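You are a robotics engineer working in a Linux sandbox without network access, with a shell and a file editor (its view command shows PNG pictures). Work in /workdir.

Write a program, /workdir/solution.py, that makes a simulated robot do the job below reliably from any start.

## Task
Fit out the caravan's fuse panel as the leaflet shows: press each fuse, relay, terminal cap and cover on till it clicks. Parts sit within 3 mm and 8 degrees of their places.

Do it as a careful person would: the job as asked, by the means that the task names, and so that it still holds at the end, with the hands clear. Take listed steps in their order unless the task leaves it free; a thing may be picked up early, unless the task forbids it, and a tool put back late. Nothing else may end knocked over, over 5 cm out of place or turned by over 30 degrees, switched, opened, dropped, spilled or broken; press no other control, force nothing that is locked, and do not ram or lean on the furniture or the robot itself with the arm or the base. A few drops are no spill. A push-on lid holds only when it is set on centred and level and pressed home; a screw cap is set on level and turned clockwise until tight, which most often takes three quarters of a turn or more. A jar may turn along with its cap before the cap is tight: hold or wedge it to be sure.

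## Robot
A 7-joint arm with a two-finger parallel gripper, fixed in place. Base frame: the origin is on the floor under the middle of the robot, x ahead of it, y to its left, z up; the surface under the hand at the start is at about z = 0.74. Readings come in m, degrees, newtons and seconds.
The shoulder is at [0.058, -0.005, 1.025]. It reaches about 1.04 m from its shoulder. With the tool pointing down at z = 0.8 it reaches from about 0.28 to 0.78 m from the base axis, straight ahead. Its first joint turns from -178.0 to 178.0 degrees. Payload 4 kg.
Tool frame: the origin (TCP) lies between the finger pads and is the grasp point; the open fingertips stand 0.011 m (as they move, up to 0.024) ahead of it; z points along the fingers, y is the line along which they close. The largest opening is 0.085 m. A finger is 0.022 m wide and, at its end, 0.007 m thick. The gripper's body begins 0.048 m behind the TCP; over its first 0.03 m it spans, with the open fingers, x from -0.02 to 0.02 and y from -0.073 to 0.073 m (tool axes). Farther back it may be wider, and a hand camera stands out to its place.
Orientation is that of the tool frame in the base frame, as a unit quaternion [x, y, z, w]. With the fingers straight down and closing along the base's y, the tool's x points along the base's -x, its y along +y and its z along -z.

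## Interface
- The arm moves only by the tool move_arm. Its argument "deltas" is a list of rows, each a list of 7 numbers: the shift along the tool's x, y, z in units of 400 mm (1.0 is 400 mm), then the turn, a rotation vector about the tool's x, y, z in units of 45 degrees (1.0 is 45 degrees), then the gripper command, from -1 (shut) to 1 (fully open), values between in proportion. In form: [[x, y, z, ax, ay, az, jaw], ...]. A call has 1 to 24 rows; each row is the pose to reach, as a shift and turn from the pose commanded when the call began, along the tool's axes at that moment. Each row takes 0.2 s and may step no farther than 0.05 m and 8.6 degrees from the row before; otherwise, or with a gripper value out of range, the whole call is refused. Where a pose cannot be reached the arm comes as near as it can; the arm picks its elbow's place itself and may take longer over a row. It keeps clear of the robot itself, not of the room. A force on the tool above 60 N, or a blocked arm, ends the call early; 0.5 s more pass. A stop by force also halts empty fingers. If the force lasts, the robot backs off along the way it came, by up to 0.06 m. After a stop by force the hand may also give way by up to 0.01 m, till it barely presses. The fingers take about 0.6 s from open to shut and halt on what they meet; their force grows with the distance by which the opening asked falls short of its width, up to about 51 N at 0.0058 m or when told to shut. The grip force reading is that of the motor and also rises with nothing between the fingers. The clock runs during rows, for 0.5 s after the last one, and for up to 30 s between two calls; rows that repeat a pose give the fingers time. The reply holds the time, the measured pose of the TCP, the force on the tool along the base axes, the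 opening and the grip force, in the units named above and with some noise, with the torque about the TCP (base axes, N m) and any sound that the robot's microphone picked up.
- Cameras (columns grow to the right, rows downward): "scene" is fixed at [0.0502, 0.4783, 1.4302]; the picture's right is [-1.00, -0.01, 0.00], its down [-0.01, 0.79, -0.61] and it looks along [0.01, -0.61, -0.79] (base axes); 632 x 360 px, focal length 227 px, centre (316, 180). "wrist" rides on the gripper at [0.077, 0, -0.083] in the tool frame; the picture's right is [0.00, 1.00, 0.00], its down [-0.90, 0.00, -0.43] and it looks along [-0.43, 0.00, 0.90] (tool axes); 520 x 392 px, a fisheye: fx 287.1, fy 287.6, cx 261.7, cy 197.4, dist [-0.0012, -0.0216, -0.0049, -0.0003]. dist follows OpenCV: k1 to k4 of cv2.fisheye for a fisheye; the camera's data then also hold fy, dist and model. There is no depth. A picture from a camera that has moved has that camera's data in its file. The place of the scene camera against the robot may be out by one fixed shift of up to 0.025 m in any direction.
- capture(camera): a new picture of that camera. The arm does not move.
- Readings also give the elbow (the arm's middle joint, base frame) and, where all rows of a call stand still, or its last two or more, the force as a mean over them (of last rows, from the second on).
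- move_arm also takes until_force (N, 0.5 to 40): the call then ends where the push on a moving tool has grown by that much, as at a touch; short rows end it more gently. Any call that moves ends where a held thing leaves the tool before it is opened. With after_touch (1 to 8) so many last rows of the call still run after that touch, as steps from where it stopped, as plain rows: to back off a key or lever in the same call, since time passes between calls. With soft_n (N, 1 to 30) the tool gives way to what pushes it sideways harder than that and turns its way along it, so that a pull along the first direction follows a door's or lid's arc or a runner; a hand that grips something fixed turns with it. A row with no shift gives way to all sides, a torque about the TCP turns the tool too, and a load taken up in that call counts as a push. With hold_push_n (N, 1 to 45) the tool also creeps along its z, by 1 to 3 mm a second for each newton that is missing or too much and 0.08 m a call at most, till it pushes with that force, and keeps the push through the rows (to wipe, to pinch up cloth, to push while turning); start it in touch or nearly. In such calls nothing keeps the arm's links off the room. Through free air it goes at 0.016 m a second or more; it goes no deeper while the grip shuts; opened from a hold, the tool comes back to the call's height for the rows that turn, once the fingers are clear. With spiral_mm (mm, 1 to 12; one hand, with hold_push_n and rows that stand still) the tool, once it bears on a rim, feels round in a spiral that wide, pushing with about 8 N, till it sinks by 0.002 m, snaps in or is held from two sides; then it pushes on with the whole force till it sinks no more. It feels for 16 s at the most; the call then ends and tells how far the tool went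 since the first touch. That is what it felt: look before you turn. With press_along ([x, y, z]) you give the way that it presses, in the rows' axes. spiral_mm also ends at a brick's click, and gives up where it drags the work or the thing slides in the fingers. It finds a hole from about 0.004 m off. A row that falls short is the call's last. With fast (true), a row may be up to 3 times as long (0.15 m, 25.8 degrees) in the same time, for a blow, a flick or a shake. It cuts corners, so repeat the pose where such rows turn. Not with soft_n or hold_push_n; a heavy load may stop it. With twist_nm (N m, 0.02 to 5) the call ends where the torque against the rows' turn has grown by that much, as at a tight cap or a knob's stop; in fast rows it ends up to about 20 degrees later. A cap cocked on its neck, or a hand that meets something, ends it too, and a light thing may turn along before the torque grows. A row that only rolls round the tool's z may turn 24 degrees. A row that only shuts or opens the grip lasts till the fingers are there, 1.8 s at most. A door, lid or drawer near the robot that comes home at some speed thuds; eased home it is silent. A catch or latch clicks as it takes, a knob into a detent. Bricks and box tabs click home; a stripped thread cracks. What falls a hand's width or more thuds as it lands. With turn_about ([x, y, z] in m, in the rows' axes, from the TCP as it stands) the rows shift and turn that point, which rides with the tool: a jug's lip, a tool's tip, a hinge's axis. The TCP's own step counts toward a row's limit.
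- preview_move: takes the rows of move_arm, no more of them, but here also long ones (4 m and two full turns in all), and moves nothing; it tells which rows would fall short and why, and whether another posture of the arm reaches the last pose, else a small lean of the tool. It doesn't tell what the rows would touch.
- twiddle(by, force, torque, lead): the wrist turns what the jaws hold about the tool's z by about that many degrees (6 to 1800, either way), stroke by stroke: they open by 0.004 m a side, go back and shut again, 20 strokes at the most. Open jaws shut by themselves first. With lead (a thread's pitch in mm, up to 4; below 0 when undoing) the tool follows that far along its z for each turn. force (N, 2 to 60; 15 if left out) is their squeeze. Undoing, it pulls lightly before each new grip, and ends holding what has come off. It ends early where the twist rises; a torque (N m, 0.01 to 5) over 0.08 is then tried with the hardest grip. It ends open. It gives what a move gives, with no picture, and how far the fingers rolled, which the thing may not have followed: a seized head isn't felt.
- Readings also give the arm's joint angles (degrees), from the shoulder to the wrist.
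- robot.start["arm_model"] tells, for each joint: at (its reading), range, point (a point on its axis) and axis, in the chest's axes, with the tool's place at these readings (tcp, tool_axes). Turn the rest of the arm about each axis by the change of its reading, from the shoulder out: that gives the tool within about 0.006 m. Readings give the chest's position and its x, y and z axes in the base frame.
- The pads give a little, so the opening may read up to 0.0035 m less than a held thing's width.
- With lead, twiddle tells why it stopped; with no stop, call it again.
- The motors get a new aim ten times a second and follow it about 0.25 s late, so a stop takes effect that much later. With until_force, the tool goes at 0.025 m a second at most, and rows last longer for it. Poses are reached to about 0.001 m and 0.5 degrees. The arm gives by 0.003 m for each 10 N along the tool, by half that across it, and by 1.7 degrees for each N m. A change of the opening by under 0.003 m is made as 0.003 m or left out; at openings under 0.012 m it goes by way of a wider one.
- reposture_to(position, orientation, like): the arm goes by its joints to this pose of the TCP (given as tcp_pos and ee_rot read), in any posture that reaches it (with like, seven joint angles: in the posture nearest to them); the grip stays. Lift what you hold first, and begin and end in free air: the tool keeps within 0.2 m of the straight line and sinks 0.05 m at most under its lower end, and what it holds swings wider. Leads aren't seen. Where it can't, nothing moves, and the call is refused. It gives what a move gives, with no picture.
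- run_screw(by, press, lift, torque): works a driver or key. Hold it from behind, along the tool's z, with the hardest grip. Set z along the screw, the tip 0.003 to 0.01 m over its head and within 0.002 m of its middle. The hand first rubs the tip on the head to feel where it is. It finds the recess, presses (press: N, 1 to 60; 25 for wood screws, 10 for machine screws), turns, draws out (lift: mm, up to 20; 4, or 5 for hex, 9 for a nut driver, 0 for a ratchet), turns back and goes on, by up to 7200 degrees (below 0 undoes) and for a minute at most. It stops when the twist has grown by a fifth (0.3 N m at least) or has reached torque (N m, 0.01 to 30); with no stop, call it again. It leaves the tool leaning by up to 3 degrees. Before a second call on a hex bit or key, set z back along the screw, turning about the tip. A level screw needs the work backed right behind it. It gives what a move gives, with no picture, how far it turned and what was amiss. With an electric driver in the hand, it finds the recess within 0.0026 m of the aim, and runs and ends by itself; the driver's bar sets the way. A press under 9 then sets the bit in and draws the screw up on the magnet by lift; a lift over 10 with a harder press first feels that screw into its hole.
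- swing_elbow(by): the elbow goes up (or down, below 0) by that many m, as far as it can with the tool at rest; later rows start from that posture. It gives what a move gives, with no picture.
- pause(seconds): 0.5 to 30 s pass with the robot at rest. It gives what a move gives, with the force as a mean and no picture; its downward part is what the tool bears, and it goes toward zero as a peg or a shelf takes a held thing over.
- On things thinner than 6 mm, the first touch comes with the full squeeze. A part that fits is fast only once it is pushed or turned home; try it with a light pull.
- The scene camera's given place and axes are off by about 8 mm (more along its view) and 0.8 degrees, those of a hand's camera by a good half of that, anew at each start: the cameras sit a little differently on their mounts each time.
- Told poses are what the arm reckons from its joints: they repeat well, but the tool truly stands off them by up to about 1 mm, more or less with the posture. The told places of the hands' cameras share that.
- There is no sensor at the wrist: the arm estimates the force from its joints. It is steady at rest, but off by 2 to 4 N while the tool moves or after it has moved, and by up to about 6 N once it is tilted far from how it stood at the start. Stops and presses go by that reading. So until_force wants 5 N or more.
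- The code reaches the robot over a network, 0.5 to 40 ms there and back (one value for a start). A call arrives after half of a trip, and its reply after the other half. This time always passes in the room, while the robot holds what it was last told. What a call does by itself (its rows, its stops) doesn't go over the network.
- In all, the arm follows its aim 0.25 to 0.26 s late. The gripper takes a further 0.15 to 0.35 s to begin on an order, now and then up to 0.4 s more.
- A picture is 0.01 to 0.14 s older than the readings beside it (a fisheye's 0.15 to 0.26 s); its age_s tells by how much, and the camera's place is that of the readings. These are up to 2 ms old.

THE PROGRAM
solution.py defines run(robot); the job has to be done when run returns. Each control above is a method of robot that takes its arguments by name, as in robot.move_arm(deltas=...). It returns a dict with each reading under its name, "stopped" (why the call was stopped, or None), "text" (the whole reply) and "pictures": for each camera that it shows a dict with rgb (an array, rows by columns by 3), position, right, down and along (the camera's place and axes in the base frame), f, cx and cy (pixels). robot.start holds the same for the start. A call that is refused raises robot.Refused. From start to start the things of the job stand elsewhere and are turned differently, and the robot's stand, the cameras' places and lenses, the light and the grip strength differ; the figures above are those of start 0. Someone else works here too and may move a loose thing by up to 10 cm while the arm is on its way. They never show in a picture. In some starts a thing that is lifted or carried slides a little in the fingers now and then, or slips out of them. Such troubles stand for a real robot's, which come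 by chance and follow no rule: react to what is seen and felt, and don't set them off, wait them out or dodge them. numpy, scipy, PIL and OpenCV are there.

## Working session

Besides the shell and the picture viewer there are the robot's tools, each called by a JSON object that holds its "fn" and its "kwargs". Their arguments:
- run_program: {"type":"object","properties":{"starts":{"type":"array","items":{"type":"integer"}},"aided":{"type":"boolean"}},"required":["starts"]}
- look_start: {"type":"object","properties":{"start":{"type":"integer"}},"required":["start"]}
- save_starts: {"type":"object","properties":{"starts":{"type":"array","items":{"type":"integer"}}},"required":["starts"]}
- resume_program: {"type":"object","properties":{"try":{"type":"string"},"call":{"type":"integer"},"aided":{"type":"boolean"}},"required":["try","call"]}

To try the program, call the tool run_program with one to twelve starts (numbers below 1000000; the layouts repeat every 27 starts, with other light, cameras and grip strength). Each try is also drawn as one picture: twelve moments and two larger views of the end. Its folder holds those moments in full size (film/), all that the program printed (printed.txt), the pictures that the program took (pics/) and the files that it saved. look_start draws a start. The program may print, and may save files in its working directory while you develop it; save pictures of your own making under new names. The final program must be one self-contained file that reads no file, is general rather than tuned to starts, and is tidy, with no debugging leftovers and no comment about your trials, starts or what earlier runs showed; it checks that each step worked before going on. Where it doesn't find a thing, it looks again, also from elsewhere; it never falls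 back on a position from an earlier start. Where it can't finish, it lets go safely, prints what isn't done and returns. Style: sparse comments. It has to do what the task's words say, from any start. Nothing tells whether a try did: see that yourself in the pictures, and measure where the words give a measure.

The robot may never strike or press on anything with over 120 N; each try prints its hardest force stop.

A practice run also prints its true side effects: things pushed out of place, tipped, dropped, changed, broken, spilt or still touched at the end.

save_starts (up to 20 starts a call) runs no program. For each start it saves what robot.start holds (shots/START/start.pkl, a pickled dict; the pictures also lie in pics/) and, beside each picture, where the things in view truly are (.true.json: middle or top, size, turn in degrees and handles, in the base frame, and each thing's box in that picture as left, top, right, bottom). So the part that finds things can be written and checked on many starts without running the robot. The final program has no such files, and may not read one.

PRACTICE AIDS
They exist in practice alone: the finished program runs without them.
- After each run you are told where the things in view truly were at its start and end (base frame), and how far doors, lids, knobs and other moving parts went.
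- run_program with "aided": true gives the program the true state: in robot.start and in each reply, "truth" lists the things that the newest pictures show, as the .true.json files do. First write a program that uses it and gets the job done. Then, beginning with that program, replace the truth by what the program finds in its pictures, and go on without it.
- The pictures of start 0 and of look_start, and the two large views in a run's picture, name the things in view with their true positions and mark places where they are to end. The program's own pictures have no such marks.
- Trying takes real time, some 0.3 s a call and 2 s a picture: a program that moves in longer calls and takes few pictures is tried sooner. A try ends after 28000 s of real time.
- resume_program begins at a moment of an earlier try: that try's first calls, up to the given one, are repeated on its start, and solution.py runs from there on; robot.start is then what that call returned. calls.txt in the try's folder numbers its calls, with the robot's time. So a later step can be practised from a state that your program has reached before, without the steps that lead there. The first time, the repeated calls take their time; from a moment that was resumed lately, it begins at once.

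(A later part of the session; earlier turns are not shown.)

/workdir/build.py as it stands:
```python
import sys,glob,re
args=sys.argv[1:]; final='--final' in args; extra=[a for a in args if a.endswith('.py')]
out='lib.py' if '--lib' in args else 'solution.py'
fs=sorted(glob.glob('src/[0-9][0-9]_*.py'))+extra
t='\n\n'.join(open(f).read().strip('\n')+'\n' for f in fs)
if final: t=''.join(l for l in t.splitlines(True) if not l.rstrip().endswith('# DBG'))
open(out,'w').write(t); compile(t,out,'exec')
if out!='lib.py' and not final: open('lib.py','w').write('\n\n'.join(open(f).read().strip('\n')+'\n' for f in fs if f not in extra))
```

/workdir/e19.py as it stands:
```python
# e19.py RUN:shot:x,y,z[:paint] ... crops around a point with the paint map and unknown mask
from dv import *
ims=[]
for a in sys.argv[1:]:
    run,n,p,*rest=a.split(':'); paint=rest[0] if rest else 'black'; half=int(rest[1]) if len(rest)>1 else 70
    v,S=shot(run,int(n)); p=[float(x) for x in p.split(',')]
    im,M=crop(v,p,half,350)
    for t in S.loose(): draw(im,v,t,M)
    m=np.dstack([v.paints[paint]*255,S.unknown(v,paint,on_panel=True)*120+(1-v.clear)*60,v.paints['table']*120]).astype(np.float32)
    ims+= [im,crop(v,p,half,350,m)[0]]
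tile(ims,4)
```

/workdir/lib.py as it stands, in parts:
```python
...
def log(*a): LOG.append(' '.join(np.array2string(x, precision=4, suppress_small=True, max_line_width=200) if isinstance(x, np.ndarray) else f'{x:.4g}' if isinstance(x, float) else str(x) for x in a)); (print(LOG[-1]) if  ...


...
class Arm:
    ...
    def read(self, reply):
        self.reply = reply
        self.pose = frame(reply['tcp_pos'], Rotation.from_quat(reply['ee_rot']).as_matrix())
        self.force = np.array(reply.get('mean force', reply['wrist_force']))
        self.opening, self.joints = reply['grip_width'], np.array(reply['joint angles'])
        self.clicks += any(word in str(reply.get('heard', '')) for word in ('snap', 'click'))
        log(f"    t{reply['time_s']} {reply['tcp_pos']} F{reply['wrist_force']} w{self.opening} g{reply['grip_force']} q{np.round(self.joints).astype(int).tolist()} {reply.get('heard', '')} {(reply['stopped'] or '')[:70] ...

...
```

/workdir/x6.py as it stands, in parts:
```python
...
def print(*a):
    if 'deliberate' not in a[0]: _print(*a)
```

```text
truly, at the end (base frame, m): orange fuse middle [0.58, 0.032, 0.779], turned -90.0 degrees; red fuse middle [0.58, 0.058, 0.779], turned -90.0 degrees; yellow fuse middle [0.52, -0.02, 0.778], turned -90.0 degrees; blue fuse middle [0.52, 0.058, 0.779], turned -90.0 degrees; green fuse middle [0.52, 0.032, 0.778], turned -90.0 degrees; orange fuse middle [0.52, 0.006, 0.779], turned -90.0 degrees; red fuse middle [0.52, -0.046, 0.779], turned -90.0 degrees; black relay middle [0.506, -0.102, 0.787], turned 90.0 degrees; purple relay middle [0.55, -0.102, 0.787], turned 90.0 degrees; black relay middle [0.594, -0.102, 0.787], turned -90.0 degrees; red terminal cap middle [0.58, -0.158, 0.779], turned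 -163.0 degrees; black terminal cap middle [0.52, -0.158, 0.779], turned -44.0 degrees; fuse cover middle [0.58, 0.006, 0.781], turned -90.0 degrees; fuse cover middle [0.687, 0.017, 0.752], turned -97.0 degrees
FAILED cover of the front row
Every part has clicked home.

start 14: the program ran to its end; ended at 1563 s after 1129 calls; force stops 0; side effects: none; picture: runs/025_start14/film.png
truly, at the start (base frame, m): red fuse middle [0.449, 0.062, 0.743], turned -102.0 degrees; orange fuse middle [0.619, 0.204, 0.743], turned -118.0 degrees; red fuse middle [0.373, 0.421, 0.743], turned -41.0 degrees; yellow fuse middle [0.694, -0.313, 0.743], turned 175.0 degrees; blue fuse middle [0.674, -0.244, 0.743], turned 81.0 degrees; green fuse middle [0.655, 0.155, 0.743], turned 101.0 degrees; orange fuse middle [0.457, -0.188, 0.743], turned 106.0 degrees; yellow fuse middle [0.471, 0.219, 0.743], turned 130.0 degrees; red fuse middle [0.406, -0.354, 0.743], turned -98.0 degrees; black relay middle [0.37, -0.006, 0.748], turned 42.0 degrees; purple relay middle [0.58, -0.398, 0.748], turned 99.0 degrees; black relay middle [0.706, -0.403, 0.748], turned 79.0 degrees; red terminal cap middle [0.785, -0.27, 0.751], turned -19.0 degrees; black terminal cap middle [0.698, -0.066, 0.751], turned -101.0 degrees; fuse cover middle [0.627, 0.467, 0.752], turned 86.0 degrees; fuse cover middle [0.724, 0.397, 0.752], turned 134.0 degrees
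truly, at the end (base frame, m): red fuse middle [0.58, 0.158, 0.778], turned -90.0 degrees; orange fuse middle [0.58, 0.132, 0.778], turned -90.0 degrees; blue fuse middle [0.52, 0.158, 0.778], turned -90.0 degrees; green fuse middle [0.52, 0.132, 0.779], turned -90.0 degrees; orange fuse middle [0.52, 0.106, 0.779], turned -90.0 degrees; red fuse middle [0.52, 0.054, 0.779], turned -90.0 degrees; black relay middle [0.594, -0.002, 0.787], turned -90.0 degrees; purple relay middle [0.55, -0.001, 0.787], turned -90.0 degrees; black relay middle [0.506, -0.001, 0.787], turned 90.0 degrees; red terminal cap middle [0.58, -0.058, 0.779], turned 17.0 degrees; black terminal cap middle [0.52, -0.058, 0.779], turned -44.0 degrees; fuse cover middle [0.58, 0.106, 0.781], turned 90.0 degrees; fuse cover middle [0.713, 0.094, 0.752], turned -89.0 degrees
orange fuse in place 2 of the back row: the fingers did not close on it squarely
FAILED yellow fuse in place 4 of the front row
red terminal cap: it does not lie where it was expected
black terminal cap: the fingers did not close on it squarely
cover of the back row: the arm did not get through
FAILED cover of the front row
Every part has clicked home.

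start 15: the program ran to its end; ended at 2475 s after 1747 calls; force stops 0; side effects: none; picture: runs/025_start15/film.png
truly, at the start (base frame, m): red fuse middle [0.754, 0.083, 0.743], turned 49.0 degrees; orange fuse middle [0.727, 0.157, 0.743], turned -173.0 degrees; blue fuse middle [0.474, 0.095, 0.743], turned -173.0 degrees; red fuse middle [0.697, 0.05, 0.743], turned 139.0 degrees; yellow fuse middle [0.583, -0.405, 0.743], turned 25.0 degrees; green fuse middle [0.524, 0.37, 0.743], turned 43.0 degrees; orange fuse middle [0.772, -0.259, 0.743], turned -122.0 degrees; yellow fuse middle [0.476, 0.282, 0.743], turned -29.0 degrees; red fuse middle [0.472, 0.17, 0.743], turned 68.0 degrees; black relay middle [0.498, -0.219, 0.748], turned 7.0 degrees; purple relay middle [0.703, -0.058, 0.748], turned -154.0 degrees; black relay middle [0.652, -0.381, 0.748], turned 41.0 degrees; red terminal cap middle [0.623, -0.082, 0.751], turned -180.0 degrees; fuse cover middle [0.674, 0.359, 0.752], turned 69.0 degrees; fuse cover middle [0.82, 0.4, 0.752], turned 147.0 degrees; fuse holder middle [0.575, -0.185, 0.746], turned -90.0 degrees
truly, at the end (base frame, m): red fuse middle [0.57, 0.104, 0.778], turned -90.0 degrees; orange fuse middle [0.63, 0.182, 0.778], turned -90.0 degrees; blue fuse middle [0.63, 0.156, 0.778], turned -90.0 degrees; red fuse middle [0.63, 0.13, 0.778], turned -90.0 degrees; yellow fuse middle [0.57, 0.13, 0.779], turned 90.0 degrees; blue fuse middle [0.57, 0.208, 0.779], turned -90.0 degrees; green fuse middle [0.57, 0.182, 0.778], turned -90.0 degrees; orange fuse middle [0.57, 0.156, 0.779], turned -90.0 degrees; yellow fuse middle [0.63, 0.104, 0.778], turned 90.0 degrees; red fuse middle [0.63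, 0.208, 0.779], turned -90.0 degrees; black relay middle [0.644, 0.049, 0.787], turned -90.0 degrees; purple relay middle [0.6, 0.048, 0.787], turned 90.0 degrees; black relay middle [0.556, 0.048, 0.787], turned 90.0 degrees; red terminal cap middle [0.63, -0.008, 0.779], turned 76.0 degrees; black terminal cap middle [0.57, -0.008, 0.779], turned 74.0 degrees; fuse cover middle [0.602, 0.185, 0.783], turned 90.0 degrees
blue fuse in place 1 of the front row: the fingers did not close on it squarely
cover of the back row: it does not sit in the fingers as planned
cover of the back row: it does not sit in the fingers as planned
cover of the back row: it does not sit in the fingers as planned
cover of the back row: it does not sit in the fingers as planned
cover of the back row: it does not sit in the fingers as planned
cover of the back row: it does not sit in the fingers as planned
cover of the back row: it does not sit in the fingers as planned
cover of the back row: it does not sit in the fingers as planned
cover of the back row: it does not sit in the fingers as planned
cover of the back row: it does not sit in the fingers as planned
FAILED cover of the back row
cover of the front row: the arm did not get through
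cover of the front row: the arm did not get through
cover of the front row: the arm did not get through
cover of the front row: the part slipped out of the fingers
cover of the front row: the arm did not get through
cover of the front row: the arm did not get through
cover of the front row: the arm did not get through
cover of the front row: the arm did not get through
cover of the front row: it does not sit in the fingers as planned
cover of the front row: it does not sit in the fingers as planned
cover of the front row: it does not sit in the fingers as planned
FAILED cover of the front row
Every part has clicked home.

start 16: the program ran to its end; ended at 2000 s after 1400 calls; force stops 0; side effects: none; picture: runs/025_start16/film.png
truly, at the start (base frame, m): red fuse middle [0.403, -0.316, 0.743], turned -98.0 degrees; orange fuse middle [0.437, -0.271, 0.743], turned -60.0 degrees; blue fuse middle [0.432, -0.146, 0.743], turned 84.0 degrees; red fuse middle [0.693, -0.236, 0.743], turned 147.0 degrees; yellow fuse middle [0.138, -0.623, 0.743], turned -121.0 degrees; blue fuse middle [0.302, -0.445, 0.743], turned 82.0 degrees; green fuse middle [0.623, -0.099, 0.743], turned -63.0 degrees; orange fuse middle [0.273, -0.49, 0.743], turned -44.0 degrees; yellow fuse middle [0.55, -0.27, 0.745], turned 145.0 degrees; red fuse middle [0.178, -0.801, 0.743], turned 117.0 degrees; black relay middle [0.184, -0.497, 0.748], turned -152.0 degrees; purple relay middle [0.425, -0.581, 0.748], turned -4.0 degrees; black relay middle [0.219, -0.773, 0.748], turned -13.0 degrees; red terminal cap middle [0.249, -0.413, 0.751], turned 11.0 degrees; black terminal cap middle [0.168, -0.549, 0.751], turned -22.0 degrees; fuse cover middle [0.588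, -0.405, 0.752], turned 60.0 degrees
truly, at the end (base frame, m): red fuse middle [0.557, -0.334, 0.778], turned -135.0 degrees; orange fuse middle [0.539, -0.352, 0.778], turned -135.0 degrees; blue fuse middle [0.443, -0.168, 0.743], turned -139.0 degrees; red fuse middle [0.502, -0.389, 0.778], turned -135.0 degrees; yellow fuse middle [0.416, -0.228, 0.743], turned -152.0 degrees; blue fuse middle [0.52, -0.371, 0.778], turned -135.0 degrees; green fuse middle [0.496, -0.31, 0.779], turned -135.0 degrees; orange fuse middle [0.411, -0.197, 0.743], turned 31.0 degrees; yellow fuse middle [0.483, -0.407, 0.779], turned 45.0 degrees; red fuse middle [0.441, -0.365, 0.779], turned -135.0 degrees; black relay middle [0.454, -0.457, 0.787], turned -135.0 degrees; purple relay middle [0.277, -0.29, 0.748], turned -162.0 degrees; black relay middle [0.287, -0.334, 0.748], turned -161.0 degrees; red terminal cap middle [0.311, -0.576, 0.75], turned 174.0 degrees; black terminal cap middle [0.324, -0.378, 0.751], turned 156.0 degrees; fuse cover middle [0.374, -0.301, 0.808], turned -134.0 degrees
terminal cap: the arm did not get through
black terminal cap: the arm did not get through
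black terminal cap: the arm did not get through
black terminal cap: the arm did not get through
FAILED black terminal cap
cover of the back row: the part slipped out of the fingers
cover of the back row: it does not sit in the fingers as planned
cover of the back row: it does not sit in the fingers as planned
cover of the back row: the arm did not get through
cover of the back row: the arm did not get through
cover of the back row: the arm did not get through
cover of the back row: the arm did not get through
cover of the back row: the arm did not get through
cover of the back row: the arm did not get through
cover of the back row: the arm did not get through
cover of the back row: the arm did not get through
cover of the back row: the arm did not get through
cover of the back row: the arm did not get through
cover of the back row: the arm did not get through
cover of the back row: the arm did not get through
cover of the back row: the arm did not get through
cover of the back row: the arm did not get through
cover of the back row: the arm did not get through
cover of the back row: the arm did not get through
cover of the back row: the arm did not get through
FAILED cover of the back row
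cover of the front row: the arm did not get through
cover of the front row: the arm did not get through
cover of the front row: the arm did not get through
cover of the front row: the arm did not get through
cover of the front row: the arm did not get through
cover of the front row: the arm did not get through
cover of the front row: the arm did not get through
cover of the front row: the arm did not get through
cover of the front row: the arm did not get through
cover of the front row: the arm did not get through
cover of the front row: the arm did not get through
cover of the front row: the arm did not get through
cover of the front row: the arm did not get through
cover of the front row: the arm did not get through
cover of the front row: the arm did not get through
cover of the front row: the arm did not get through
cover of the front row: the arm did not get through
cover of the front row: the arm did not get through
cover of the front row: the arm did not get through
cover of the front row: the arm did not get through
cover of the front row: the arm did not get through
cover of the front row: the arm did not get through
FAILED cover of the front row
Every part has clicked home.

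start 18: the program ran to its end; ended at 1500 s after 1109 calls; force stops 0; side effects: none; picture: runs/025_start18/film.png
truly, at the start (base frame, m): red fuse middle [0.453, -0.292, 0.743], turned -69.0 degrees; orange fuse middle [0.627, 0.367, 0.743], turned 78.0 degrees; blue fuse middle [0.392, 0.146, 0.743], turned 25.0 degrees; red fuse middle [0.678, 0.157, 0.743], turned 59.0 degrees; yellow fuse middle [0.453, -0.356, 0.743], turned 71.0 degrees; blue fuse middle [0.681, -0.348, 0.743], turned -91.0 degrees; green fuse middle [0.817, 0.128, 0.743], turned 39.0 degrees; orange fuse middle [0.547, -0.462, 0.743], turned -97.0 degrees; yellow fuse middle [0.441, 0.263, 0.743], turned -154.0 degrees; red fuse middle [0.383, -0.461, 0.743], turned 76.0 degrees; black relay middle [0.694, -0.032, 0.748], turned 136.0 degrees; purple relay middle [0.358, -0.318, 0.748], turned 45.0 degrees; black relay middle [0.674, -0.196, 0.748], turned -14.0 degrees; red terminal cap middle [0.684, -0.107, 0.751], turned 170.0 degrees; black terminal cap middle [0.388, -0.382, 0.751], turned -74.0 degrees; fuse cover middle [0.61, 0.242, 0.752], turned -83.0 degrees
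truly, at the end (base frame, m): 
yellow fuse in place 5 of the back row: the fingers did not close on it squarely
yellow fuse in place 5 of the back row: the fingers did not close on it squarely
FAILED yellow fuse in place 4 of the front row
cover of the front row: it did not click
Every part has clicked home.

start 20: the program ran to its end; ended at 2229 s after 1657 calls; force stops 0; side effects: none; picture: runs/025_start20/film.png
truly, at the start (base frame, m): red fuse middle [0.485, -0.414, 0.743], turned 34.0 degrees; orange fuse middle [0.615, 0.147, 0.743], turned 35.0 degrees; blue fuse middle [0.434, -0.004, 0.743], turned 79.0 degrees; red fuse middle [0.424, 0.245, 0.743], turned 150.0 degrees; yellow fuse middle [0.683, -0.159, 0.743], turned 170.0 degrees; blue fuse middle [0.682, -0.237, 0.743], turned -9.0 degrees; orange fuse middle [0.419, -0.291, 0.743], turned -160.0 degrees; black relay middle [0.671, -0.548, 0.748], turned 59.0 degrees; purple relay middle [0.424, -0.358, 0.748], turned -107.0 degrees; black relay middle [0.593, -0.233, 0.748], turned 91.0 degrees; red terminal cap middle [0.44, -0.554, 0.751], turned 174.0 degrees; black terminal cap middle [0.686, -0.374, 0.751], turned -66.0 degrees; fuse cover middle [0.677, 0.205, 0.752], turned 91.0 degrees; fuse cover middle [0.678, 0.334, 0.752], turned -160.0 degrees; fuse holder middle [0.525, -0.335, 0.746], turned -90.0 degrees; relay holder middle [0.61, -0.33, 0.747], turned -90.0 degrees
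truly, at the end (base frame, m): red fuse middle [0.52, -0.046, 0.778], turned 90.0 degrees; orange fuse middle [0.58, 0.032, 0.779], turned -90.0 degrees; blue fuse middle [0.58, 0.006, 0.778], turned 90.0 degrees; blue fuse middle [0.52, 0.058, 0.779], turned -90.0 degrees; green fuse middle [0.52, 0.032, 0.778], turned -90.0 degrees; orange fuse middle [0.52, 0.006, 0.779], turned -90.0 degrees; yellow fuse middle [0.381, 0.065, 0.749], turned -169.0 degrees; black relay middle [0.387, -0.077, 0.748], turned 89.0 degrees; purple relay middle [0.55, -0.102, 0.787], turned 90.0 degrees; black relay middle [0.594, -0.101, 0.787], turned -90.0 degrees; red terminal cap middle [0.58, -0.158, 0.779], turned 55.0 degrees; black terminal cap middle [0.52, -0.158, 0.78], turned -167.0 degrees; fuse cover middle [0.58, 0.006, 0.781], turned 90.0 degrees; fuse cover middle [0.554, 0.136, 0.771], turned 82.0 degrees
ing
black relay in socket 3: a finger came down on something
black relay in socket 3: a finger came down on something
black relay in socket 3: a finger came down on something
black relay in socket 3: a finger came down on something
black relay in socket 3: a finger came down on something
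black relay in socket 3: a finger came down on something
black relay in socket 3: a finger came down on something
black relay in socket 3: a finger came down on something
black relay in socket 3: a finger came down on something
black relay in socket 3: a finger came down on something
black relay in socket 3: a finger came down on something
black relay in socket 3: a finger came down on something
black relay in socket 3: a finger came down on something
black relay in socket 3: a finger came down on something
black relay in socket 3: a finger came down on something
black relay in socket 3: a finger came down on something
black relay in socket 3: a finger came down on something
FAILED black relay in socket 3
black terminal cap: it does not lie where it was expected
cover of the back row: it does not sit in the fingers as planned
cover of the front row: it does not lie where it was expected
cover of the front row: the fingers did not close on it squarely
cover of the front row: it does not lie where it was expected
cover of the front row: the fingers did not close on it squarely
cover of the front row: it does not lie where it was expected
cover of the front row: the fingers did not close on it squarely
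cover of the front row: the fingers did not close on it squarely
cover of the front row: it does not lie where it was expected
cover of the front row: it does not lie where it was expected
cover of the front row: it does not lie where it was expected
cover of the front row: it does not lie where it was expected
cover of the front row: it does not lie where it was expected
cover of the front row: it does not lie where it was expected
cover of the front row: it does not lie where it was expected
cover of the front row: it does not lie where it was expected
cover of the front row: it does not lie where it was expected
cover of the front row: it does not lie where it was expected
cover of the front row: it does not lie where it was expected
cover of the front row: it does not lie where it was expected
cover of the front row: it does not lie where it was expected
cover of the front row: it does not lie where it was expected
FAILED cover of the front row
Every part has clicked home.

start 22: the program ran to its end; ended at 1853 s after 1319 calls; force stops 0; side effects: none; picture: runs/025_start22/film.png
truly, at the start (base frame, m): red fuse middle [0.391, -0.125, 0.743], turned 159.0 degrees; orange fuse middle [0.45, -0.154, 0.743], turned 15.0 degrees; blue fuse middle [0.333, 0.18, 0.743], turned 48.0 degrees; red fuse middle [0.68, 0.336, 0.743], turned -3.0 degrees; yellow fuse middle [0.674, -0.533, 0.743], turned -126.0 degrees; blue fuse middle [0.701, -0.267, 0.743], turned -13.0 degrees; green fuse middle [0.692, 0.194, 0.743], turned -159.0 degrees; orange fuse middle [0.46, -0.098, 0.743], turned 178.0 degrees; yellow fuse middle [0.445, 0.137, 0.743], turned 99.0 degrees; red fuse middle [0.325, -0.291, 0.743], turned -3.0 degrees; black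 relay middle [0.619, -0.456, 0.748], turned 7.0 degrees; purple relay middle [0.364, -0.187, 0.748], turned 105.0 degrees; black relay middle [0.685, -0.15, 0.748], turned 84.0 degrees; red terminal cap middle [0.54, -0.477, 0.751], turned -11.0 degrees; black terminal cap middle [0.647, -0.204, 0.751], turned -110.0 degrees; fuse cover middle [0.429, 0.031, 0.752], turned -98.0 degrees
truly, at the end (base frame, m): red fuse middle [0.58, 0.058, 0.779], turned -90.0 degrees; orange fuse middle [0.52, 0.006, 0.778], turned -90.0 degrees; blue fuse middle [0.52, 0.058, 0.779], turned -90.0 degrees; red fuse middle [0.58, -0.02, 0.779], turned -90.0 degrees; yellow fuse middle [0.52, -0.02, 0.778], turned 90.0 degrees; blue fuse middle [0.58, 0.006, 0.778], turned -90.0 degrees; green fuse middle [0.52, 0.032, 0.779], turned -90.0 degrees; orange fuse middle [0.58, 0.032, 0.779], turned -90.0 degrees; yellow fuse middle [0.58, -0.046, 0.779], turned 90.0 degrees; red fuse middle [0.52, -0.046, 0.778], turned -90.0 degrees; black relay middle [0.506, -0.102, 0.787], turned 90.0 degrees; purple relay middle [0.55, -0.102, 0.787], turned 90.0 degrees; black relay middle [0.594, -0.102, 0.787], turned -90.0 degrees; red terminal cap middle [0.58, -0.158, 0.779], turned 166.0 degrees; black terminal cap middle [0.52, -0.158, 0.779], turned 45.0 degrees; fuse cover middle [0.58, 0.006, 0.781], turned -90.0 degrees
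cover of the back row: it does not sit in the fingers as planned
cover of the front row: the fingers did not close on it squarely
cover of the front row: the fingers did not close on it squarely
cover of the front row: the fingers did not close on it squarely
cover of the front row: the fingers did not close on it squarely
cover of the front row: the fingers did not close on it squarely
cover of the front row: the fingers did not close on it squarely
cover of the front row: the fingers did not close on it squarely
cover of the front row: it does not lie where it was expected
cover of the front row: the fingers did not close on it squarely
cover of the front row: the fingers did not close on it squarely
cover of the front row: the fingers did not close on it squarely
cover of the front row: the fingers did not close on it squarely
cover of the front row: it does not lie where it was expected
cover of the front row: it does not lie where it was expected
cover of the front row: it does not lie where it was expected
cover of the front row: it does not lie where it was expected
cover of the front row: it does not lie where it was expected
cover of the front row: the part slipped out of the fingers
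Every part has clicked home.

start 39: the program ran to its end; ended at 3867 s after 2467 calls; force stops 0; side effects: none; picture: runs/025_start39/film.png
truly, at the start (base frame, m): red fuse middle [0.441, -0.019, 0.743], turned -77.0 degrees; orange fuse middle [0.319, 0.379, 0.743], turned 52.0 degrees; blue fuse middle [0.669, 0.418, 0.743], turned 78.0 degrees; yellow fuse middle [0.647, -0.112, 0.743], turned 102.0 degrees; blue fuse middle [0.396, -0.217, 0.743], turned 137.0 degrees; green fuse middle [0.437, 0.174, 0.743], turned 101.0 degrees; orange fuse middle [0.783, -0.235, 0.743], turned -146.0 degrees; yellow fuse middle [0.725, 0.453, 0.743], turned -70.0 degrees; red fuse middle [0.406, 0.041, 0.743], turned 9.0 degrees; black relay middle [0.663, 0.04, 0.748], turned -88.0 degrees; purple relay middle [0.615, -0.2, 0.753], turned -8.0 degrees; black relay middle [0.451, -0.26, 0.748], turned 174.0 degrees; red terminal cap middle [0.625, -0.318, 0.751], turned -67.0 degrees; black terminal cap middle [0.661, -0.417, 0.751], turned -139.0 degrees; fuse cover middle [0.67, 0.239, 0.752], turned 92.0 degrees; fuse cover middle [0.453, 0.516, 0.752], turned -110.0 degrees
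truly, at the end (base frame, m): red fuse middle [0.58, 0.08, 0.779], turned -90.0 degrees; orange fuse middle [0.58, 0.132, 0.778], turned -90.0 degrees; blue fuse middle [0.58, 0.106, 0.779], turned -90.0 degrees; red fuse middle [0.58, 0.158, 0.779], turned -90.0 degrees; yellow fuse middle [0.383, 0.089, 0.743], turned -74.0 degrees; blue fuse middle [0.443, 0.253, 0.743], turned -56.0 degrees; green fuse middle [0.42, 0.135, 0.743], turned -68.0 degrees; orange fuse middle [0.406, 0.22, 0.743], turned -57.0 degrees; yellow fuse middle [0.725, 0.453, 0.743], turned -70.0 degrees; red fuse middle [0.395, 0.007, 0.743], turned -76.0 degrees; black relay middle [0.383, -0.092, 0.748], turned -93.0 degrees; purple relay middle [0.353, 0.159, 0.748], turned -61.0 degrees; black relay middle [0.451, -0.26, 0.748], turned 174.0 degrees; red terminal cap middle [0.58, -0.058, 0.779], turned 36.0 degrees; black terminal cap middle [0.52, -0.058, 0.779], turned -166.0 degrees; fuse cover middle [0.67, 0.239, 0.752], turned 92.0 degrees
gh
FAILED black relay in socket 3
red terminal cap: the part slipped out of the fingers
black terminal cap: it does not lie where it was expected
cover of the back row: the arm did not get through
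cover of the back row: the arm did not get through
cover of the back row: the arm did not get through
cover of the back row: the arm did not get through
cover of the back row: the arm did not get through
cover of the back row: the arm did not get through
cover of the back row: the arm did not get through
cover of the back row: the arm did not get through
cover of the back row: the arm did not get through
cover of the back row: the arm did not get through
cover of the back row: the arm did not get through
cover of the back row: the arm did not get through
cover of the back row: the arm did not get through
cover of the back row: the arm did not get through
cover of the back row: the arm did not get through
cover of the back row: the arm did not get through
cover of the back row: the arm did not get through
cover of the back row: the arm did not get through
cover of the back row: the arm did not get through
cover of the back row: the arm did not get through
cover of the back row: the arm did not get through
cover of the back row: the arm did not get through
FAILED cover of the back row
cover of the front row: the arm did not get through
cover of the front row: the arm did not get through
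cover of the front row: the arm did not get through
cover of the front row: the arm did not get through
cover of the front row: the arm did not get through
cover of the front row: the arm did not get through
cover of the front row: the arm did not get through
cover of the front row: the arm did not get through
cover of the front row: the arm did not get through
cover of the front row: the arm did not get through
cover of the front row: the arm did not get through
cover of the front row: the arm did not get through
cover of the front row: the arm did not get through
cover of the front row: the arm did not get through
cover of the front row: the arm did not get through
cover of the front row: the arm did not get through
cover of the front row: the arm did not get through
cover of the front row: the arm did not get through
cover of the front row: the arm did not get through
cover of the front row: the arm did not get through
cover of the front row: the arm did not get through
cover of the front row: the arm did not get through
FAILED cover of the front row
Every part has clicked home.

start 40: the program ran to its end; ended at 1812 s after 1395 calls; force stops 0; side effects: none; picture: runs/025_start40/film.png
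truly, at the start (base frame, m): red fuse middle [0.468, -0.201, 0.743], turned 141.0 degrees; orange fuse middle [0.626, 0.402, 0.743], turned 113.0 degrees; red fuse middle [0.706, 0.337, 0.743], turned 106.0 degrees; yellow fuse middle [0.412, -0.342, 0.743], turned -62.0 degrees; blue fuse middle [0.682, -0.324, 0.743], turned 37.0 degrees; green fuse middle [0.635, 0.273, 0.743], turned 152.0 degrees; orange fuse middle [0.75, -0.406, 0.743], turned 133.0 degrees; yellow fuse middle [0.589, 0.256, 0.743], turned 73.0 degrees; red fuse middle [0.673, -0.272, 0.743], turned -94.0 degrees; black relay middle [0.572, -0.286, 0.748], turned -25.0 degrees; purple relay middle [0.735, -0.261, 0.748], turned -131.0 degrees; black relay middle [0.599, -0.123, 0.748], turned -104.0 degrees; red terminal cap middle [0.352, -0.165, 0.751], turned 79.0 degrees; black terminal cap middle [0.344, -0.237, 0.751], turned 111.0 degrees; fuse cover middle [0.391, 0.359, 0.752], turned -75.0 degrees; fuse cover middle [0.824, 0.339, 0.752], turned 12.0 degrees
truly, at the end (base frame, m): red fuse middle [0.58, 0.08, 0.778], turned -90.0 degrees; orange fuse middle [0.58, 0.132, 0.778], turned -90.0 degrees; blue fuse middle [0.58, 0.106, 0.778], turned -90.0 degrees; red fuse middle [0.58, 0.158, 0.779], turned -90.0 degrees; yellow fuse middle [0.52, 0.08, 0.779], turned 90.0 degrees; blue fuse middle [0.52, 0.158, 0.779], turned -90.0 degrees; green fuse middle [0.52, 0.132, 0.778], turned -90.0 degrees; orange fuse middle [0.52, 0.106, 0.779], turned -90.0 degrees; yellow fuse middle [0.58, 0.054, 0.779], turned 90.0 degrees; red fuse middle [0.52, 0.054, 0.779], turned -90.0 degrees; black relay middle [0.506, -0.002, 0.787], turned 90.0 degrees; purple relay middle [0.55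, -0.002, 0.787], turned -90.0 degrees; black relay middle [0.594, -0.002, 0.787], turned -90.0 degrees; red terminal cap middle [0.58, -0.058, 0.779], turned -136.0 degrees; black terminal cap middle [0.52, -0.058, 0.779], turned -105.0 degrees; fuse cover middle [0.58, 0.106, 0.781], turned 90.0 degrees
blue fuse in place 3 of the back row: the part slipped out of the fingers
blue fuse in place 3 of the back row: a finger came down on something
blue fuse in place 1 of the front row: the part slipped out of the fingers
yellow fuse in place 4 of the front row: the part slipped out of the fingers
black relay in socket 1: the part slipped out of the fingers
red terminal cap: its socket was not felt
cover of the back row: it does not lie where it was expected
cover of the back row: the part slipped out of the fingers
cover of the back row: it does not sit in the fingers as planned
cover of the front row: it did not click
Every part has clicked home.
```

```bash
cd /workdir && python3 build.py
cat > lg2.py <<'E'
import sys,glob,re,itertools
# per-seat summary of troubles: lg2.py RUN [start]
a=sys.argv[1:]
for d in sorted(glob.glob(f'runs/{a[0]}_start'+(a[1] if len(a)>1 else '*'))):
    L=open(d+'/log.txt').read().splitlines(); print(d[5:]); idx=[i for i,l in enumerate(L) if l.startswith('SEAT')]+[len(L)]
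    for k,(i,j) in enumerate(zip(idx,idx[1:])):
        S=L[i:j]; name=L[i][5:].rsplit(' ',1)[0]; tr=[l.split(name)[1].strip() for l in S if 'TROUBLE' in l]
        fail=any('FAILED' in l for l in S); tr=[t for t in tr if 'deliberate' not in t]
        if fail or len(tr)>1:
            key=lambda t:' '.join(t.split()[-3:])
            print(f'   seat {k} line {i+1}',"FAIL" if fail else 'ok',[f'{n}x{t}' for t in dict.fromkeys(map(key,tr)) for n in [list(map(key,tr)).count(t)]])
E
python3 lg2.py 025; cat ctx.py
```

```text
025_start0
   seat 16 line 1604 ok ['1xdown on something', '1xon it squarely', '3xfingers as planned', '1xit was expected']
025_start1
   seat 4 line 353 ok ['2xon it squarely', '1xdid not click', '5xit was expected', '1xnot get through']
   seat 8 line 971 FAIL ['20xit was expected']
   seat 15 line 2072 ok ['2xfingers as planned']
025_start14
   seat 8 line 786 FAIL []
   seat 16 line 1730 FAIL []
025_start15
   seat 15 line 1488 FAIL ['10xfingers as planned']
   seat 16 line 2090 FAIL ['7xnot get through', '1xof the fingers', '3xfingers as planned']
025_start16
   seat 5 line 473 FAIL ['22xnot get through']
   seat 7 line 718 FAIL ['1xof the fingers', '20xnot get through']
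   seat 8 line 919 FAIL ['1xof the fingers', '19xnot get through']
   seat 9 line 1145 ok ['1xdown on something', '1xit was expected']
   seat 11 line 1331 FAIL ['22xnot get through']
   seat 12 line 1505 FAIL ['22xnot get through']
   seat 13 line 1684 FAIL ['21xnot get through']
   seat 14 line 1859 FAIL ['20xnot get through', '1xof the fingers']
   seat 15 line 2095 FAIL ['1xof the fingers', '2xfingers as planned', '17xnot get through']
   seat 16 line 2399 FAIL ['22xnot get through']
025_start18
   seat 4 line 353 ok ['2xon it squarely']
   seat 8 line 822 FAIL []
025_start20
   seat 3 line 380 ok ['2xof the fingers']
   seat 4 line 494 ok ['1xdid not click', '5xit was expected', '1xnot get through']
   seat 8 line 1096 FAIL []
   seat 12 line 1498 FAIL ['19xdown on something']
   seat 16 line 2216 FAIL ['17xit was expected', '4xon it squarely']
025_start22
   seat 16 line 1705 ok ['11xon it squarely', '6xit was expected', '1xof the fingers']
025_start39
   seat 4 line 347 FAIL ['19xnot get through']
   seat 5 line 677 FAIL ['21xnot get through']
   seat 6 line 952 FAIL ['21xnot get through']
   seat 7 line 1247 FAIL ['21xnot get through']
   seat 8 line 1547 FAIL ['22xnot get through']
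   seat 9 line 1862 FAIL ['21xnot get through']
   seat 10 line 2140 FAIL ['21xnot get through']
   seat 11 line 2421 FAIL ['21xnot get through']
   seat 12 line 2702 FAIL ['22xnot get through']
   seat 15 line 3195 FAIL ['22xnot get through']
   seat 16 line 3713 FAIL ['22xnot get through']
025_start40
   seat 2 line 205 ok ['1xof the fingers', '1xdown on something']
   seat 15 line 1825 ok ['1xit was expected', '1xof the fingers', '1xfingers as planned']
025_start5
   seat 8 line 740 FAIL []
   seat 15 line 1426 ok ['2xfingers as planned']
025_start7
   seat 16 line 1539 FAIL []
import sys,re
# ctx.py run start line before after [-t]
r,s,n,b,a=sys.argv[1:6]; n,b,a=int(n),int(b),int(a)
L=[(i+1,l) for i,l in enumerate(open(f'runs/{r}_start{s}/log.txt').read().splitlines())]
keep=lambda l:not re.search('rejected|ended early|^   held' + ('' if '-t' in sys.argv else '|^    t\\d|missed by')+('' if '-p' in sys.argv else '|picture'),l)
B=[x for x in L[:n] if keep(x[1])][-b:]; A=[x for x in L[n:] if keep(x[1])][:a]
for i,l in B+A: print(re.sub(r'\s+',' ',l).replace('clear fuse ','')[:165])
```

```bash
cd /workdir && grep -n "TROUBLE" runs/025_start16/log.txt | head -3; n=$(grep -n "not get through" runs/025_start16/log.txt | head -1 | cut -d: -f1); sed -n "$((n-22)),$((n+10))p" runs/025_start16/log.txt | cut -c1-230; n=$(grep -n "not get through" runs/025_start39/log.txt | head -1 | cut -d: -f1); echo; sed -n "$((n-14)),$((n+2))p" runs/025_start39/log.txt | cut -c1-230
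```

```text
392:  TROUBLE yellow fuse in place 5 of the back row deliberate drop
496:  TROUBLE blue fuse in place 1 of the front row the arm did not get through
501:  TROUBLE blue fuse in place 1 of the front row the arm did not get through
    t363.4 [0.3695, -0.1611, 0.8143] F[0.6, -1.6, 1.2] w0.0851 g0.1 q[-71, 49, -68, 122, -119, -54, 125]  
    t365.5 [0.3695, -0.1609, 0.8135] F[1.2, -0.8, 1.3] w0.0851 g0.0 q[-46, 30, -26, 123, -155, -32, 160]  
   picture 47
    t366.8 [0.3955, -0.0957, 0.814] F[-0.3, -0.7, 0.6] w0.0851 g0.1 q[-40, 32, -34, 122, -147, -34, 141]  
   picture 48
   seen blue fuse at [ 0.4313 -0.1456  0.7426] yaw 84.5 up [1.   0.   0.05] q 0.93 n 1793
    t369.9 [0.4309, -0.1486, 0.8203] F[-0.5, -0.7, 0.4] w0.0288 g0.0 q[-39, 34, -24, 113, -158, -38, 85]  
   picture 49
   refit blue fuse at [ 0.4319 -0.1453  0.7426] yaw 84.2 up [1.   0.   0.05] q 0.93 n 716 moved [0.5509 0.2371 0.    ]
  grasp fuse to stage cost 1.5 axis 1 lean 0 roll -74 [ 0.4315 -0.1483  0.7643] 0.0291 True
    t371.4 [0.4322, -0.1483, 0.7751] F[1.2, -0.1, 1.8] w0.0288 g0.1 q[-37, 39, -21, 114, -154, -31, 81]  
    t372.9 [0.432, -0.1483, 0.764] F[0.7, 1.6, 2.6] w0.0288 g0.0 q[-36, 40, -20, 115, -152, -29, 80]  stopped in row 4: the force on the tool changed by as much as was aske
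    ended early:  joints allow a turn about the tool's z of: [270.0, -130.0] 
   height at grasp -0.2945
    t374.0 [0.4321, -0.1482, 0.7645] F[0.1, 1.0, 3.0] w0.0193 g50.8 q[-36, 40, -20, 115, -153, -29, 80]  
    t375.0 [0.4317, -0.1485, 0.7944] F[0.1, 0.2, -0.1] w0.0193 g50.8 q[-38, 37, -24, 114, -154, -34, 82]  
    t379.8 [0.4591, -0.2007, 0.7936] F[0.8, -0.4, 2.2] w0.0193 g51.0 q[-64, 95, -108, 104, -90, -109, 175]  
    ended early:  out of reach, approached as far as the arm can: row 17 (row 17: joint 7 at its end (1 is at the shoulder); short by 0.004 m and 4.0 degrees) joints allow a turn about the tool's z of: [350.0, 0.0] 
    missed by [  7.7 -13.5   0.7] [-0.2 -0.1 28.4]
    t380.6 [0.4591, -0.2007, 0.7937] F[0.8, -0.5, 2.2] w0.0193 g50.8 q[-64, 95, -108, 104, -90, -109, 175]  
    ended early:  out of reach, approached as far as the arm can: row 1 (row 1: joint 7 at its end (1 is at the shoulder); short by 0.004 m and 7.0 degrees) joints allow a turn about the tool's z of: [350.0, 0.0] 
    missed by [  7.7 -13.5   0.6] [-0.2 -0.1 28.4]
  TROUBLE blue fuse in place 1 of the front row the arm did not get through
    t381.5 [0.4594, -0.2006, 0.8188] F[0.5, -0.9, -0.5] w0.0193 g51.1 q[-65, 91, -108, 103, -93, -108, 175]  
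    t382.3 [0.4595, -0.2011, 0.8185] F[-0.7, 0.0, 0.2] w0.0193 g50.8 q[-63, 95, -113, 103, -90, -114, 175]  
    ended early: 1] out of reach, approached as far as the arm can: row 1 (row 1: joint 7 at its end (1 is at the shoulder); short by 0.007 m and 7.0 degrees) joints allow a turn about the tool's z of: [350.0, 0.0] 
    missed by [  7.6 -12.9 -24.2] [-0.2 -0.1 27.8]
  TROUBLE blue fuse in place 1 of the front row the arm did not get through
    t383.2 [0.4595, -0.2007, 0.8433] F[-1.4, -0.3, -0.7] w0.0193 g51.2 q[-63, 91, -113, 102, -94, -113, 175]  
    t384.0 [0.4585, -0.2013, 0.8421] F[0.1, 0.6, 1.2] w0.0193 g50.2 q[-62, 94, -117, 102, -92, -117, 175]  
    ended early: ] out of reach, approached as far as the arm can: row 1 (row 1: joint 6, 7 at its end (1 is at the shoulder); short by 0.012 m and 6.0 degrees) joints allow a turn about the tool's z of: [360.0, 0.0] 
    missed by [  6.9 -13.7 -47.8] [-0.2 -0.1 27.3]
  TROUBLE blue fuse in place 1 of the front row the arm did not get through

    ended early: ] joints allow a turn about the tool's z of: [140.0, -270.0] 
   height at grasp -1.095
    t348.2 [0.4313, -0.0131, 0.764] F[0.7, 0.7, 2.5] w0.0192 g56.5 q[152, -41, 148, 122, 45, 30, -68]  
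    t349.3 [0.4315, -0.0133, 0.7945] F[-0.4, 0.1, -1.0] w0.0192 g56.4 q[148, -38, 143, 121, 41, 35, -64]  
    t351.0 [0.3829, 0.0907, 0.7947] F[-0.8, -0.1, 0.5] w0.0192 g56.2 q[170, -33, 151, 127, 35, 28, -121]  
    t351.8 [0.3828, 0.092, 0.7758] F[-0.8, 0.4, 0.7] w0.0192 g56.5 q[171, -36, 151, 128, 41, 25, -127]  
    t353.3 [0.3833, 0.0919, 0.7641] F[-0.2, 1.2, 1.7] w0.0192 g56.4 q[170, -38, 150, 128, 48, 25, -134]  stopped in row 5: the force on the tool changed by as much as was aske
    ended early:  joints allow a turn about the tool's z of: [50.0, -340.0] 
   set down at height -0.1945
    t354.4 [0.3833, 0.0918, 0.7641] F[0.0, 1.1, 1.0] w0.0288 g0.1 q[170, -38, 150, 128, 48, 25, -134]  
    t355.6 [0.3828, 0.091, 0.7936] F[0.2, -0.5, -0.4] w0.0288 g0.1 q[163, -36, 141, 128, 45, 32, -132]  
    t357.4 [0.3782, 0.1103, 0.7936] F[-0.3, 1.1, -0.2] w0.0288 g0.1 q[175, -53, 119, 123, 69, 71, -175]  
    ended early: ] out of reach, approached as far as the arm can: row 4 (row 4: joint 1, 7 at its end (1 is at the shoulder); short by 0.007 m and 7.0 degrees) joints allow a turn about the tool's z of: [0.0, -360.0] 
    missed by [18.8 -1.3 34.8] [ -0.6 -42.7  -0. ]
  TROUBLE yellow fuse in place 5 of the back row the arm did not get through
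    t358.3 [0.3778, 0.1104, 0.8184] F[0.5, 1.3, -0.8] w0.0288 g0.0 q[174, -50, 117, 122, 66, 73, -172]  
    t361.2 [0.3213, 0.1106, 0.8149] F[1.7, -0.2, 0.3] w0.0851 g0.2 q[149, -64, 90, 136, 71, 72, -86]  
```

```bash
cd /workdir && cat > e21.py <<'E'
import sys,glob,re,numpy as np
for d in sorted(sum((glob.glob(f'runs/{r}_start*') for r in sys.argv[1:] if r[0]!='-'),[])):
    L=open(d+'/log.txt').read().splitlines(); Q=[(i,np.array(eval(re.search(r'q(\[.*?\])',l).group(1)))) for i,l in enumerate(L) if re.match(r'    t\d',l)]
    A=np.array([q for _,q in Q]); bad=[i for i,q in Q if q[5]<0 or abs(q[2])>100]
    print(d[5:],'min q2',A[:,1].min(),'max|q3|',abs(A[:,2]).max(),'min q6',A[:,5].min(),'max|q5|',abs(A[:,4]).max(),'max|q7|',abs(A[:,6]).max(),'flipped',len(bad),bad[:1])
    if bad and '-v' in sys.argv:
        for l in L[bad[0]-7:bad[0]+3]: print('      ',re.sub(r'F\[.*?\] ','',l.strip())[:130])
E
python3 e21.py 019 023 | awk '{print $1,$4,$6,$9,$11,$13,$15,$16}' | column -t; python3 e21.py 025 -v
```

```text
025_start0 min q2 0 max|q3| 79 min q6 8 max|q5| 63 max|q7| 163 flipped 0 []
025_start1 min q2 2 max|q3| 88 min q6 -22 max|q5| 73 max|q7| 149 flipped 3 [1008]
       t801.0 [0.3805, -0.2562, 0.7727] w0.0289 g0.0 q[23, 77, 48, 92, 7, 62, -126]
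       t802.6 [0.3816, -0.256, 0.7599] w0.0289 g0.4 q[22, 78, 47, 91, 6, 62, -126]  stopped in row 4: the force on the tool changed by as
       ended early: joints allow a turn about the tool's z of: [100.0, -350.0]
       height at grasp -0.3367
       t803.7 [0.3816, -0.256, 0.7602] w0.019 g45.0 q[22, 78, 47, 91, 6, 62, -126]
       t805.7 [0.3807, -0.2569, 0.9269] w0.019 g44.2 q[26, 60, 56, 95, 14, 70, -117]
       t809.0 [0.4004, -0.3288, 0.9309] w0.019 g44.5 q[-57, 16, -2, 123, -58, 21, -58]
       t810.7 [0.4006, -0.3294, 0.8438] w0.019 g44.6 q[-93, 42, -53, 128, -66, -16, -39]
       DROP 20.44 [ 0.4197 -0.3316  0.8278] [-0.0128 -0.0687  0.0878]
       t812.5 [0.398, -0.2887, 0.851] w0.0605 g0.0 q[-93, 41, -60, 133, -62, -22, -47]
025_start14 min q2 1 max|q3| 84 min q6 9 max|q5| 100 max|q7| 151 flipped 0 []
025_start15 min q2 0 max|q3| 91 min q6 14 max|q5| 103 max|q7| 155 flipped 0 []
025_start16 min q2 2 max|q3| 157 min q6 -118 max|q5| 175 max|q7| 176 flipped 969 [393]
       t295.3 [0.4285, -0.2327, 0.927] w0.0193 g50.7 q[34, 70, 70, 89, 0, 72, -102]
       t298.4 [0.4312, -0.321, 0.9317] w0.0193 g51.0 q[-30, 16, 19, 125, -65, 14, -50]
       t300.9 [0.4317, -0.3205, 0.8428] w0.0193 g50.4 q[-28, 30, 22, 130, -128, 21, 12]
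       DROP 28.25 [ 0.4497 -0.3239  0.8263] [-0.0391 -0.0528  0.0863]
       t303.0 [0.4703, -0.3092, 0.8512] w0.0596 g0.0 q[-25, 30, 19, 126, -128, 15, 7]
       TROUBLE yellow fuse in place 5 of the back row deliberate drop
       t304.0 [0.4702, -0.3105, 0.8769] w0.0596 g0.0 q[-32, 26, 10, 124, -120, 8, 0]
       t305.4 [0.4696, -0.3107, 0.9418] w0.0596 g0.0 q[-67, 22, -36, 118, -129, -14, 13]
       t309.1 [0.4361, -0.2675, 0.9203] w0.0851 g0.0 q[-80, 45, -76, 104, -125, -64, 127]
       t310.2 [0.4364, -0.2662, 0.8047] w0.0851 g0.0 q[-73, 53, -62, 112, -110, -51, 115]
025_start18 min q2 1 max|q3| 109 min q6 9 max|q5| 101 max|q7| 144 flipped 1 [1186]
       refit black relay at [ 0.3868 -0.0793  0.748 ] yaw -91.0 up [1. 0. 0.] q 0.79 n 1749 moved [0.4603 0.4706 0.    ]
       grasp relay direct cost 2.3 axis 1 lean 65 roll -82 [ 0.3873 -0.0535  0.7601] 0.033 True
       t968.4 [0.3874, -0.0539, 0.782] w0.0328 g0.1 q[82, 107, 87, 114, -48, 64, -71]
       t970.6 [0.3868, -0.0536, 0.7599] w0.0328 g0.3 q[83, 109, 85, 113, -49, 64, -73]  stopped in row 7: the force on the tool changed b
       ended early: ints allow a turn about the tool's z of: [110.0, -360.0]
       height at grasp -0.2468
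       t972.5 [0.3869, -0.0537, 0.7602] w0.0229 g45.4 q[82, 109, 85, 113, -49, 64, -73]
       t974.8 [0.3862, -0.0535, 0.9928] w0.0229 g45.9 q[80, 86, 109, 115, -26, 66, -58]
       t978.4 [0.4762, -0.0952, 1.0021] w0.0229 g46.3 q[23, 20, 82, 130, -77, 69, -31]
       t980.7 [0.476, -0.0944, 0.8598] w0.0229 g45.8 q[1, 46, 62, 140, -101, 82, 0]
025_start20 min q2 1 max|q3| 91 min q6 -6 max|q5| 80 max|q7| 148 flipped 1 [1969]
       grasp terminal cap direct cost 4.6 axis 1 lean 12 roll -56 [ 0.6855 -0.3687  0.775 ] 0.0292 False
       t1607.8 [0.686, -0.368, 0.7931] w0.0292 g0.1 q[-21, 68, 20, 39, -8, 68, -56]
       t1610.0 [0.6861, -0.3685, 0.7747] w0.0292 g0.1 q[-21, 70, 20, 39, -9, 66, -56]
       height at grasp -0.3453
       t1611.2 [0.686, -0.3685, 0.7746] w0.0189 g22.8 q[-21, 70, 20, 39, -9, 66, -56]
       t1613.2 [0.6846, -0.3686, 0.9379] w0.0189 g22.6 q[-23, 64, 20, 20, -8, 90, -56]
       t1616.5 [0.5768, -0.1993, 0.9373] w0.0189 g22.8 q[19, 27, 41, 116, 9, 8, -67]
       t1617.6 [0.5753, -0.1999, 0.8577] w0.0189 g22.9 q[16, 37, 37, 120, 5, -6, -68]
       DROP 29.47 [ 0.5869 -0.2106  0.8386] [0.1611 0.0372 0.0986]
       t1620.3 [0.6148, -0.1917, 0.8673] w0.0605 g0.1 q[17, 39, 36, 113, 4, 1, -69] thud
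025_start22 min q2 1 max|q3| 84 min q6 10 max|q5| 61 max|q7| 165 flipped 0 []
025_start39 min q2 -113 max|q3| 176 min q6 9 max|q5| 120 max|q7| 176 flipped 1052 [383]
       grasp fuse direct cost 6.5 axis 1 lean 65 roll -93 [0.3768 0.1075 0.7602] 0.0291 True
       t303.0 [0.3773, 0.1071, 0.7726] w0.0291 g0.0 q[87, 74, 46, 104, 5, 57, -130]
       t304.6 [0.3768, 0.1073, 0.7599] w0.0291 g0.5 q[87, 76, 45, 104, 4, 56, -130]  stopped in row 4: the force on the tool changed by a
       ended early:  joints allow a turn about the tool's z of: [100.0, -360.0]
       height at grasp -0.3367
       t305.7 [0.3768, 0.1074, 0.7601] w0.0189 g56.9 q[87, 76, 45, 104, 4, 56, -130]
       t308.1 [0.3769, 0.1074, 0.9868] w0.0189 g57.2 q[94, 50, 61, 106, 18, 73, -118]
       t312.6 [0.4653, 0.0633, 0.9924] w0.0189 g56.9 q[127, -12, 154, 132, -69, 47, -44]
       t314.4 [0.4643, 0.0633, 0.8426] w0.0189 g56.8 q[131, -42, 154, 141, -108, 34, 14]
       DROP 28.51 [0.4791 0.0813 0.8342] [-0.0316 -0.0719  0.0942]
025_start40 min q2 1 max|q3| 83 min q6 2 max|q5| 70 max|q7| 153 flipped 0 []
025_start5 min q2 2 max|q3| 74 min q6 13 max|q5| 73 max|q7| 139 flipped 0 []
025_start7 min q2 -44 max|q3| 85 min q6 8 max|q5| 107 max|q7| 154 flipped 0 []bash: column: command not found
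```

```bash
cd /workdir && python3 e21.py 019 023 | grep -v "flipped 0"; for s in 14 18 5 20; do echo "== $s"; awk '/^SEAT yellow fuse in place 4/{c=1} /^SEAT red fuse in place 5/{c=0} c' runs/025_start$s/log.txt | awk '/DROP/{d=1} d' | grep -E "DROP|TRUTH|seen yellow|rejected yellow|grasp |picture" | tr '\n' '|' | sed 's/|   picture/ p/g' | tr '|' '\n' | cut -c1-130 | sed -n '1,5p;$p'; done
```

```text
== 14
== 18
== 5
== 20
```

```bash
cd /workdir && cat > seg.py <<'E'
import sys,re
# seg.py RUN START SEAT [maxlines] [-all]: compact log of one seat from its first DROP/slip on
r,s,k=sys.argv[1:4]; n=int(sys.argv[4]) if len(sys.argv)>4 else 14
L=open(f'runs/{r}_start{s}/log.txt').read().splitlines(); idx=[i for i,l in enumerate(L) if l.startswith('SEAT')]+[len(L)]
S=L[idx[int(k)]:idx[int(k)+1]]; name=S[0][5:].rsplit(' ',1)[0]; w=name.split()[0] if 'cover' not in name else 'clear'
first=0 if '-all' in sys.argv else next((i for i,l in enumerate(S) if 'DROP' in l or 'TROUBLE' in l),0); out=[]
for l in S[first:]:
    l=re.sub(r'\s+',' ',l.replace(name,'')).strip().replace('clear fuse ','clear ').replace('[ ','[').replace(' ]',']')
    if l.startswith('picture') and out: out[-1]+=' p'+l.split()[1]
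    elif re.match(f'DROP|TRUTH|TROUBLE|FAILED|END|grasp |refit|seen {w}|rejected {w}|touched|top felt|height at|set down',l): out.append(l[:120])
out=[re.sub(r'(p\d+)( p\d+){2,} (p\d+)',r'\1..\3',l) for l in out]
print('\n'.join(out[:n]+(['...']+[l for l in out[n:] if l.startswith('TRUTH')][-2:] if len(out)>n else [])))
E
for s in 14 18 5 20; do echo "== $s"; python3 seg.py 025 $s 8 7; done
```

```text
== 14
seen yellow fuse at [0.5475 0.0767 0.7933] yaw -17.8 up [-0.32 0.89 -0.32] q 0.51 n 149
rejected yellow [0.5516 0.0787 0.7683] p92 p93
rejected yellow [0.5465 0.0709 0.7683]
rejected yellow [0.5446 0.0813 0.7683]
rejected yellow [0.5465 0.0709 0.7683]
rejected yellow [0.5446 0.0813 0.7683] p94 p95
rejected yellow [0.5484 0.0748 0.7683]
...
TRUTH yellow fuse [0.58, 0.054, 0.779] -90 1 [0.769, 0.788]
TRUTH yellow fuse [0.552, 0.077, 0.777] 94 89 [0.768, 0.787]
== 18
seen yellow fuse at [0.553 -0.0259 0.7877] yaw 90.5 up [0.31 0.95 -0.08] q 0.68 n 88 p99..p112
seen yellow fuse at [0.5547 -0.0329 0.7849] yaw -84.2 up [-0.34 0.94 0.06] q 0.67 n 88 p113..p116
FAILED p117
== 5
rejected yellow [0.4481 -0.3943 0.7683]
rejected yellow [0.4481 -0.3943 0.7683] p88..p97
rejected yellow [0.4465 -0.3949 0.7683]
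rejected yellow [0.4465 -0.3949 0.7683]
FAILED p98
== 20
rejected yellow [0.3948 0.0146 0.74]
rejected yellow [0.3968 0.0223 0.74]
rejected yellow [0.395 0.0226 0.74] p130..p139
rejected yellow [0.3955 0.0136 0.74]
rejected yellow [0.3952 0.0189 0.74]
FAILED p140
TRUTH yellow fuse [0.58, -0.046, 0.779] -90 1 [0.769, 0.788]
...
TRUTH yellow fuse [0.395, 0.017, 0.749] 179 180 [0.74, 0.759]
```

```bash
cd /workdir && for s in 18 5 20; do awk '/^SEAT yellow fuse in place 4/{c=1} c' runs/025_start$s/log.txt | grep -E "DROP|picture|TROUBLE" | head -9 | tr -s ' \n' ' ' | cut -c1-250; echo; done; python3 e19.py 025_start14:92:0.552,0.077,0.777:yellow:50 025_start14:93:0.552,0.077,0.777:yellow:50 025_start18:113:0.553,-0.03,0.777:yellow:50 025_start18:114:0.553,-0.03,0.777:yellow:50 025_start5:74:0.447,-0.394,0.777:yellow:50 025_start20:126:0.395,0.017,0.749:yellow:50
```

```text
 picture 89 picture 90 picture 91 picture 92 picture 93 picture 94 picture 95 picture 96 picture 97 

 picture 78 picture 79 picture 80 picture 81 picture 82 picture 83 picture 84 picture 85 picture 86 

 picture 120 picture 121 picture 122 picture 123 picture 124 picture 125 picture 126 picture 127 picture 128 
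```

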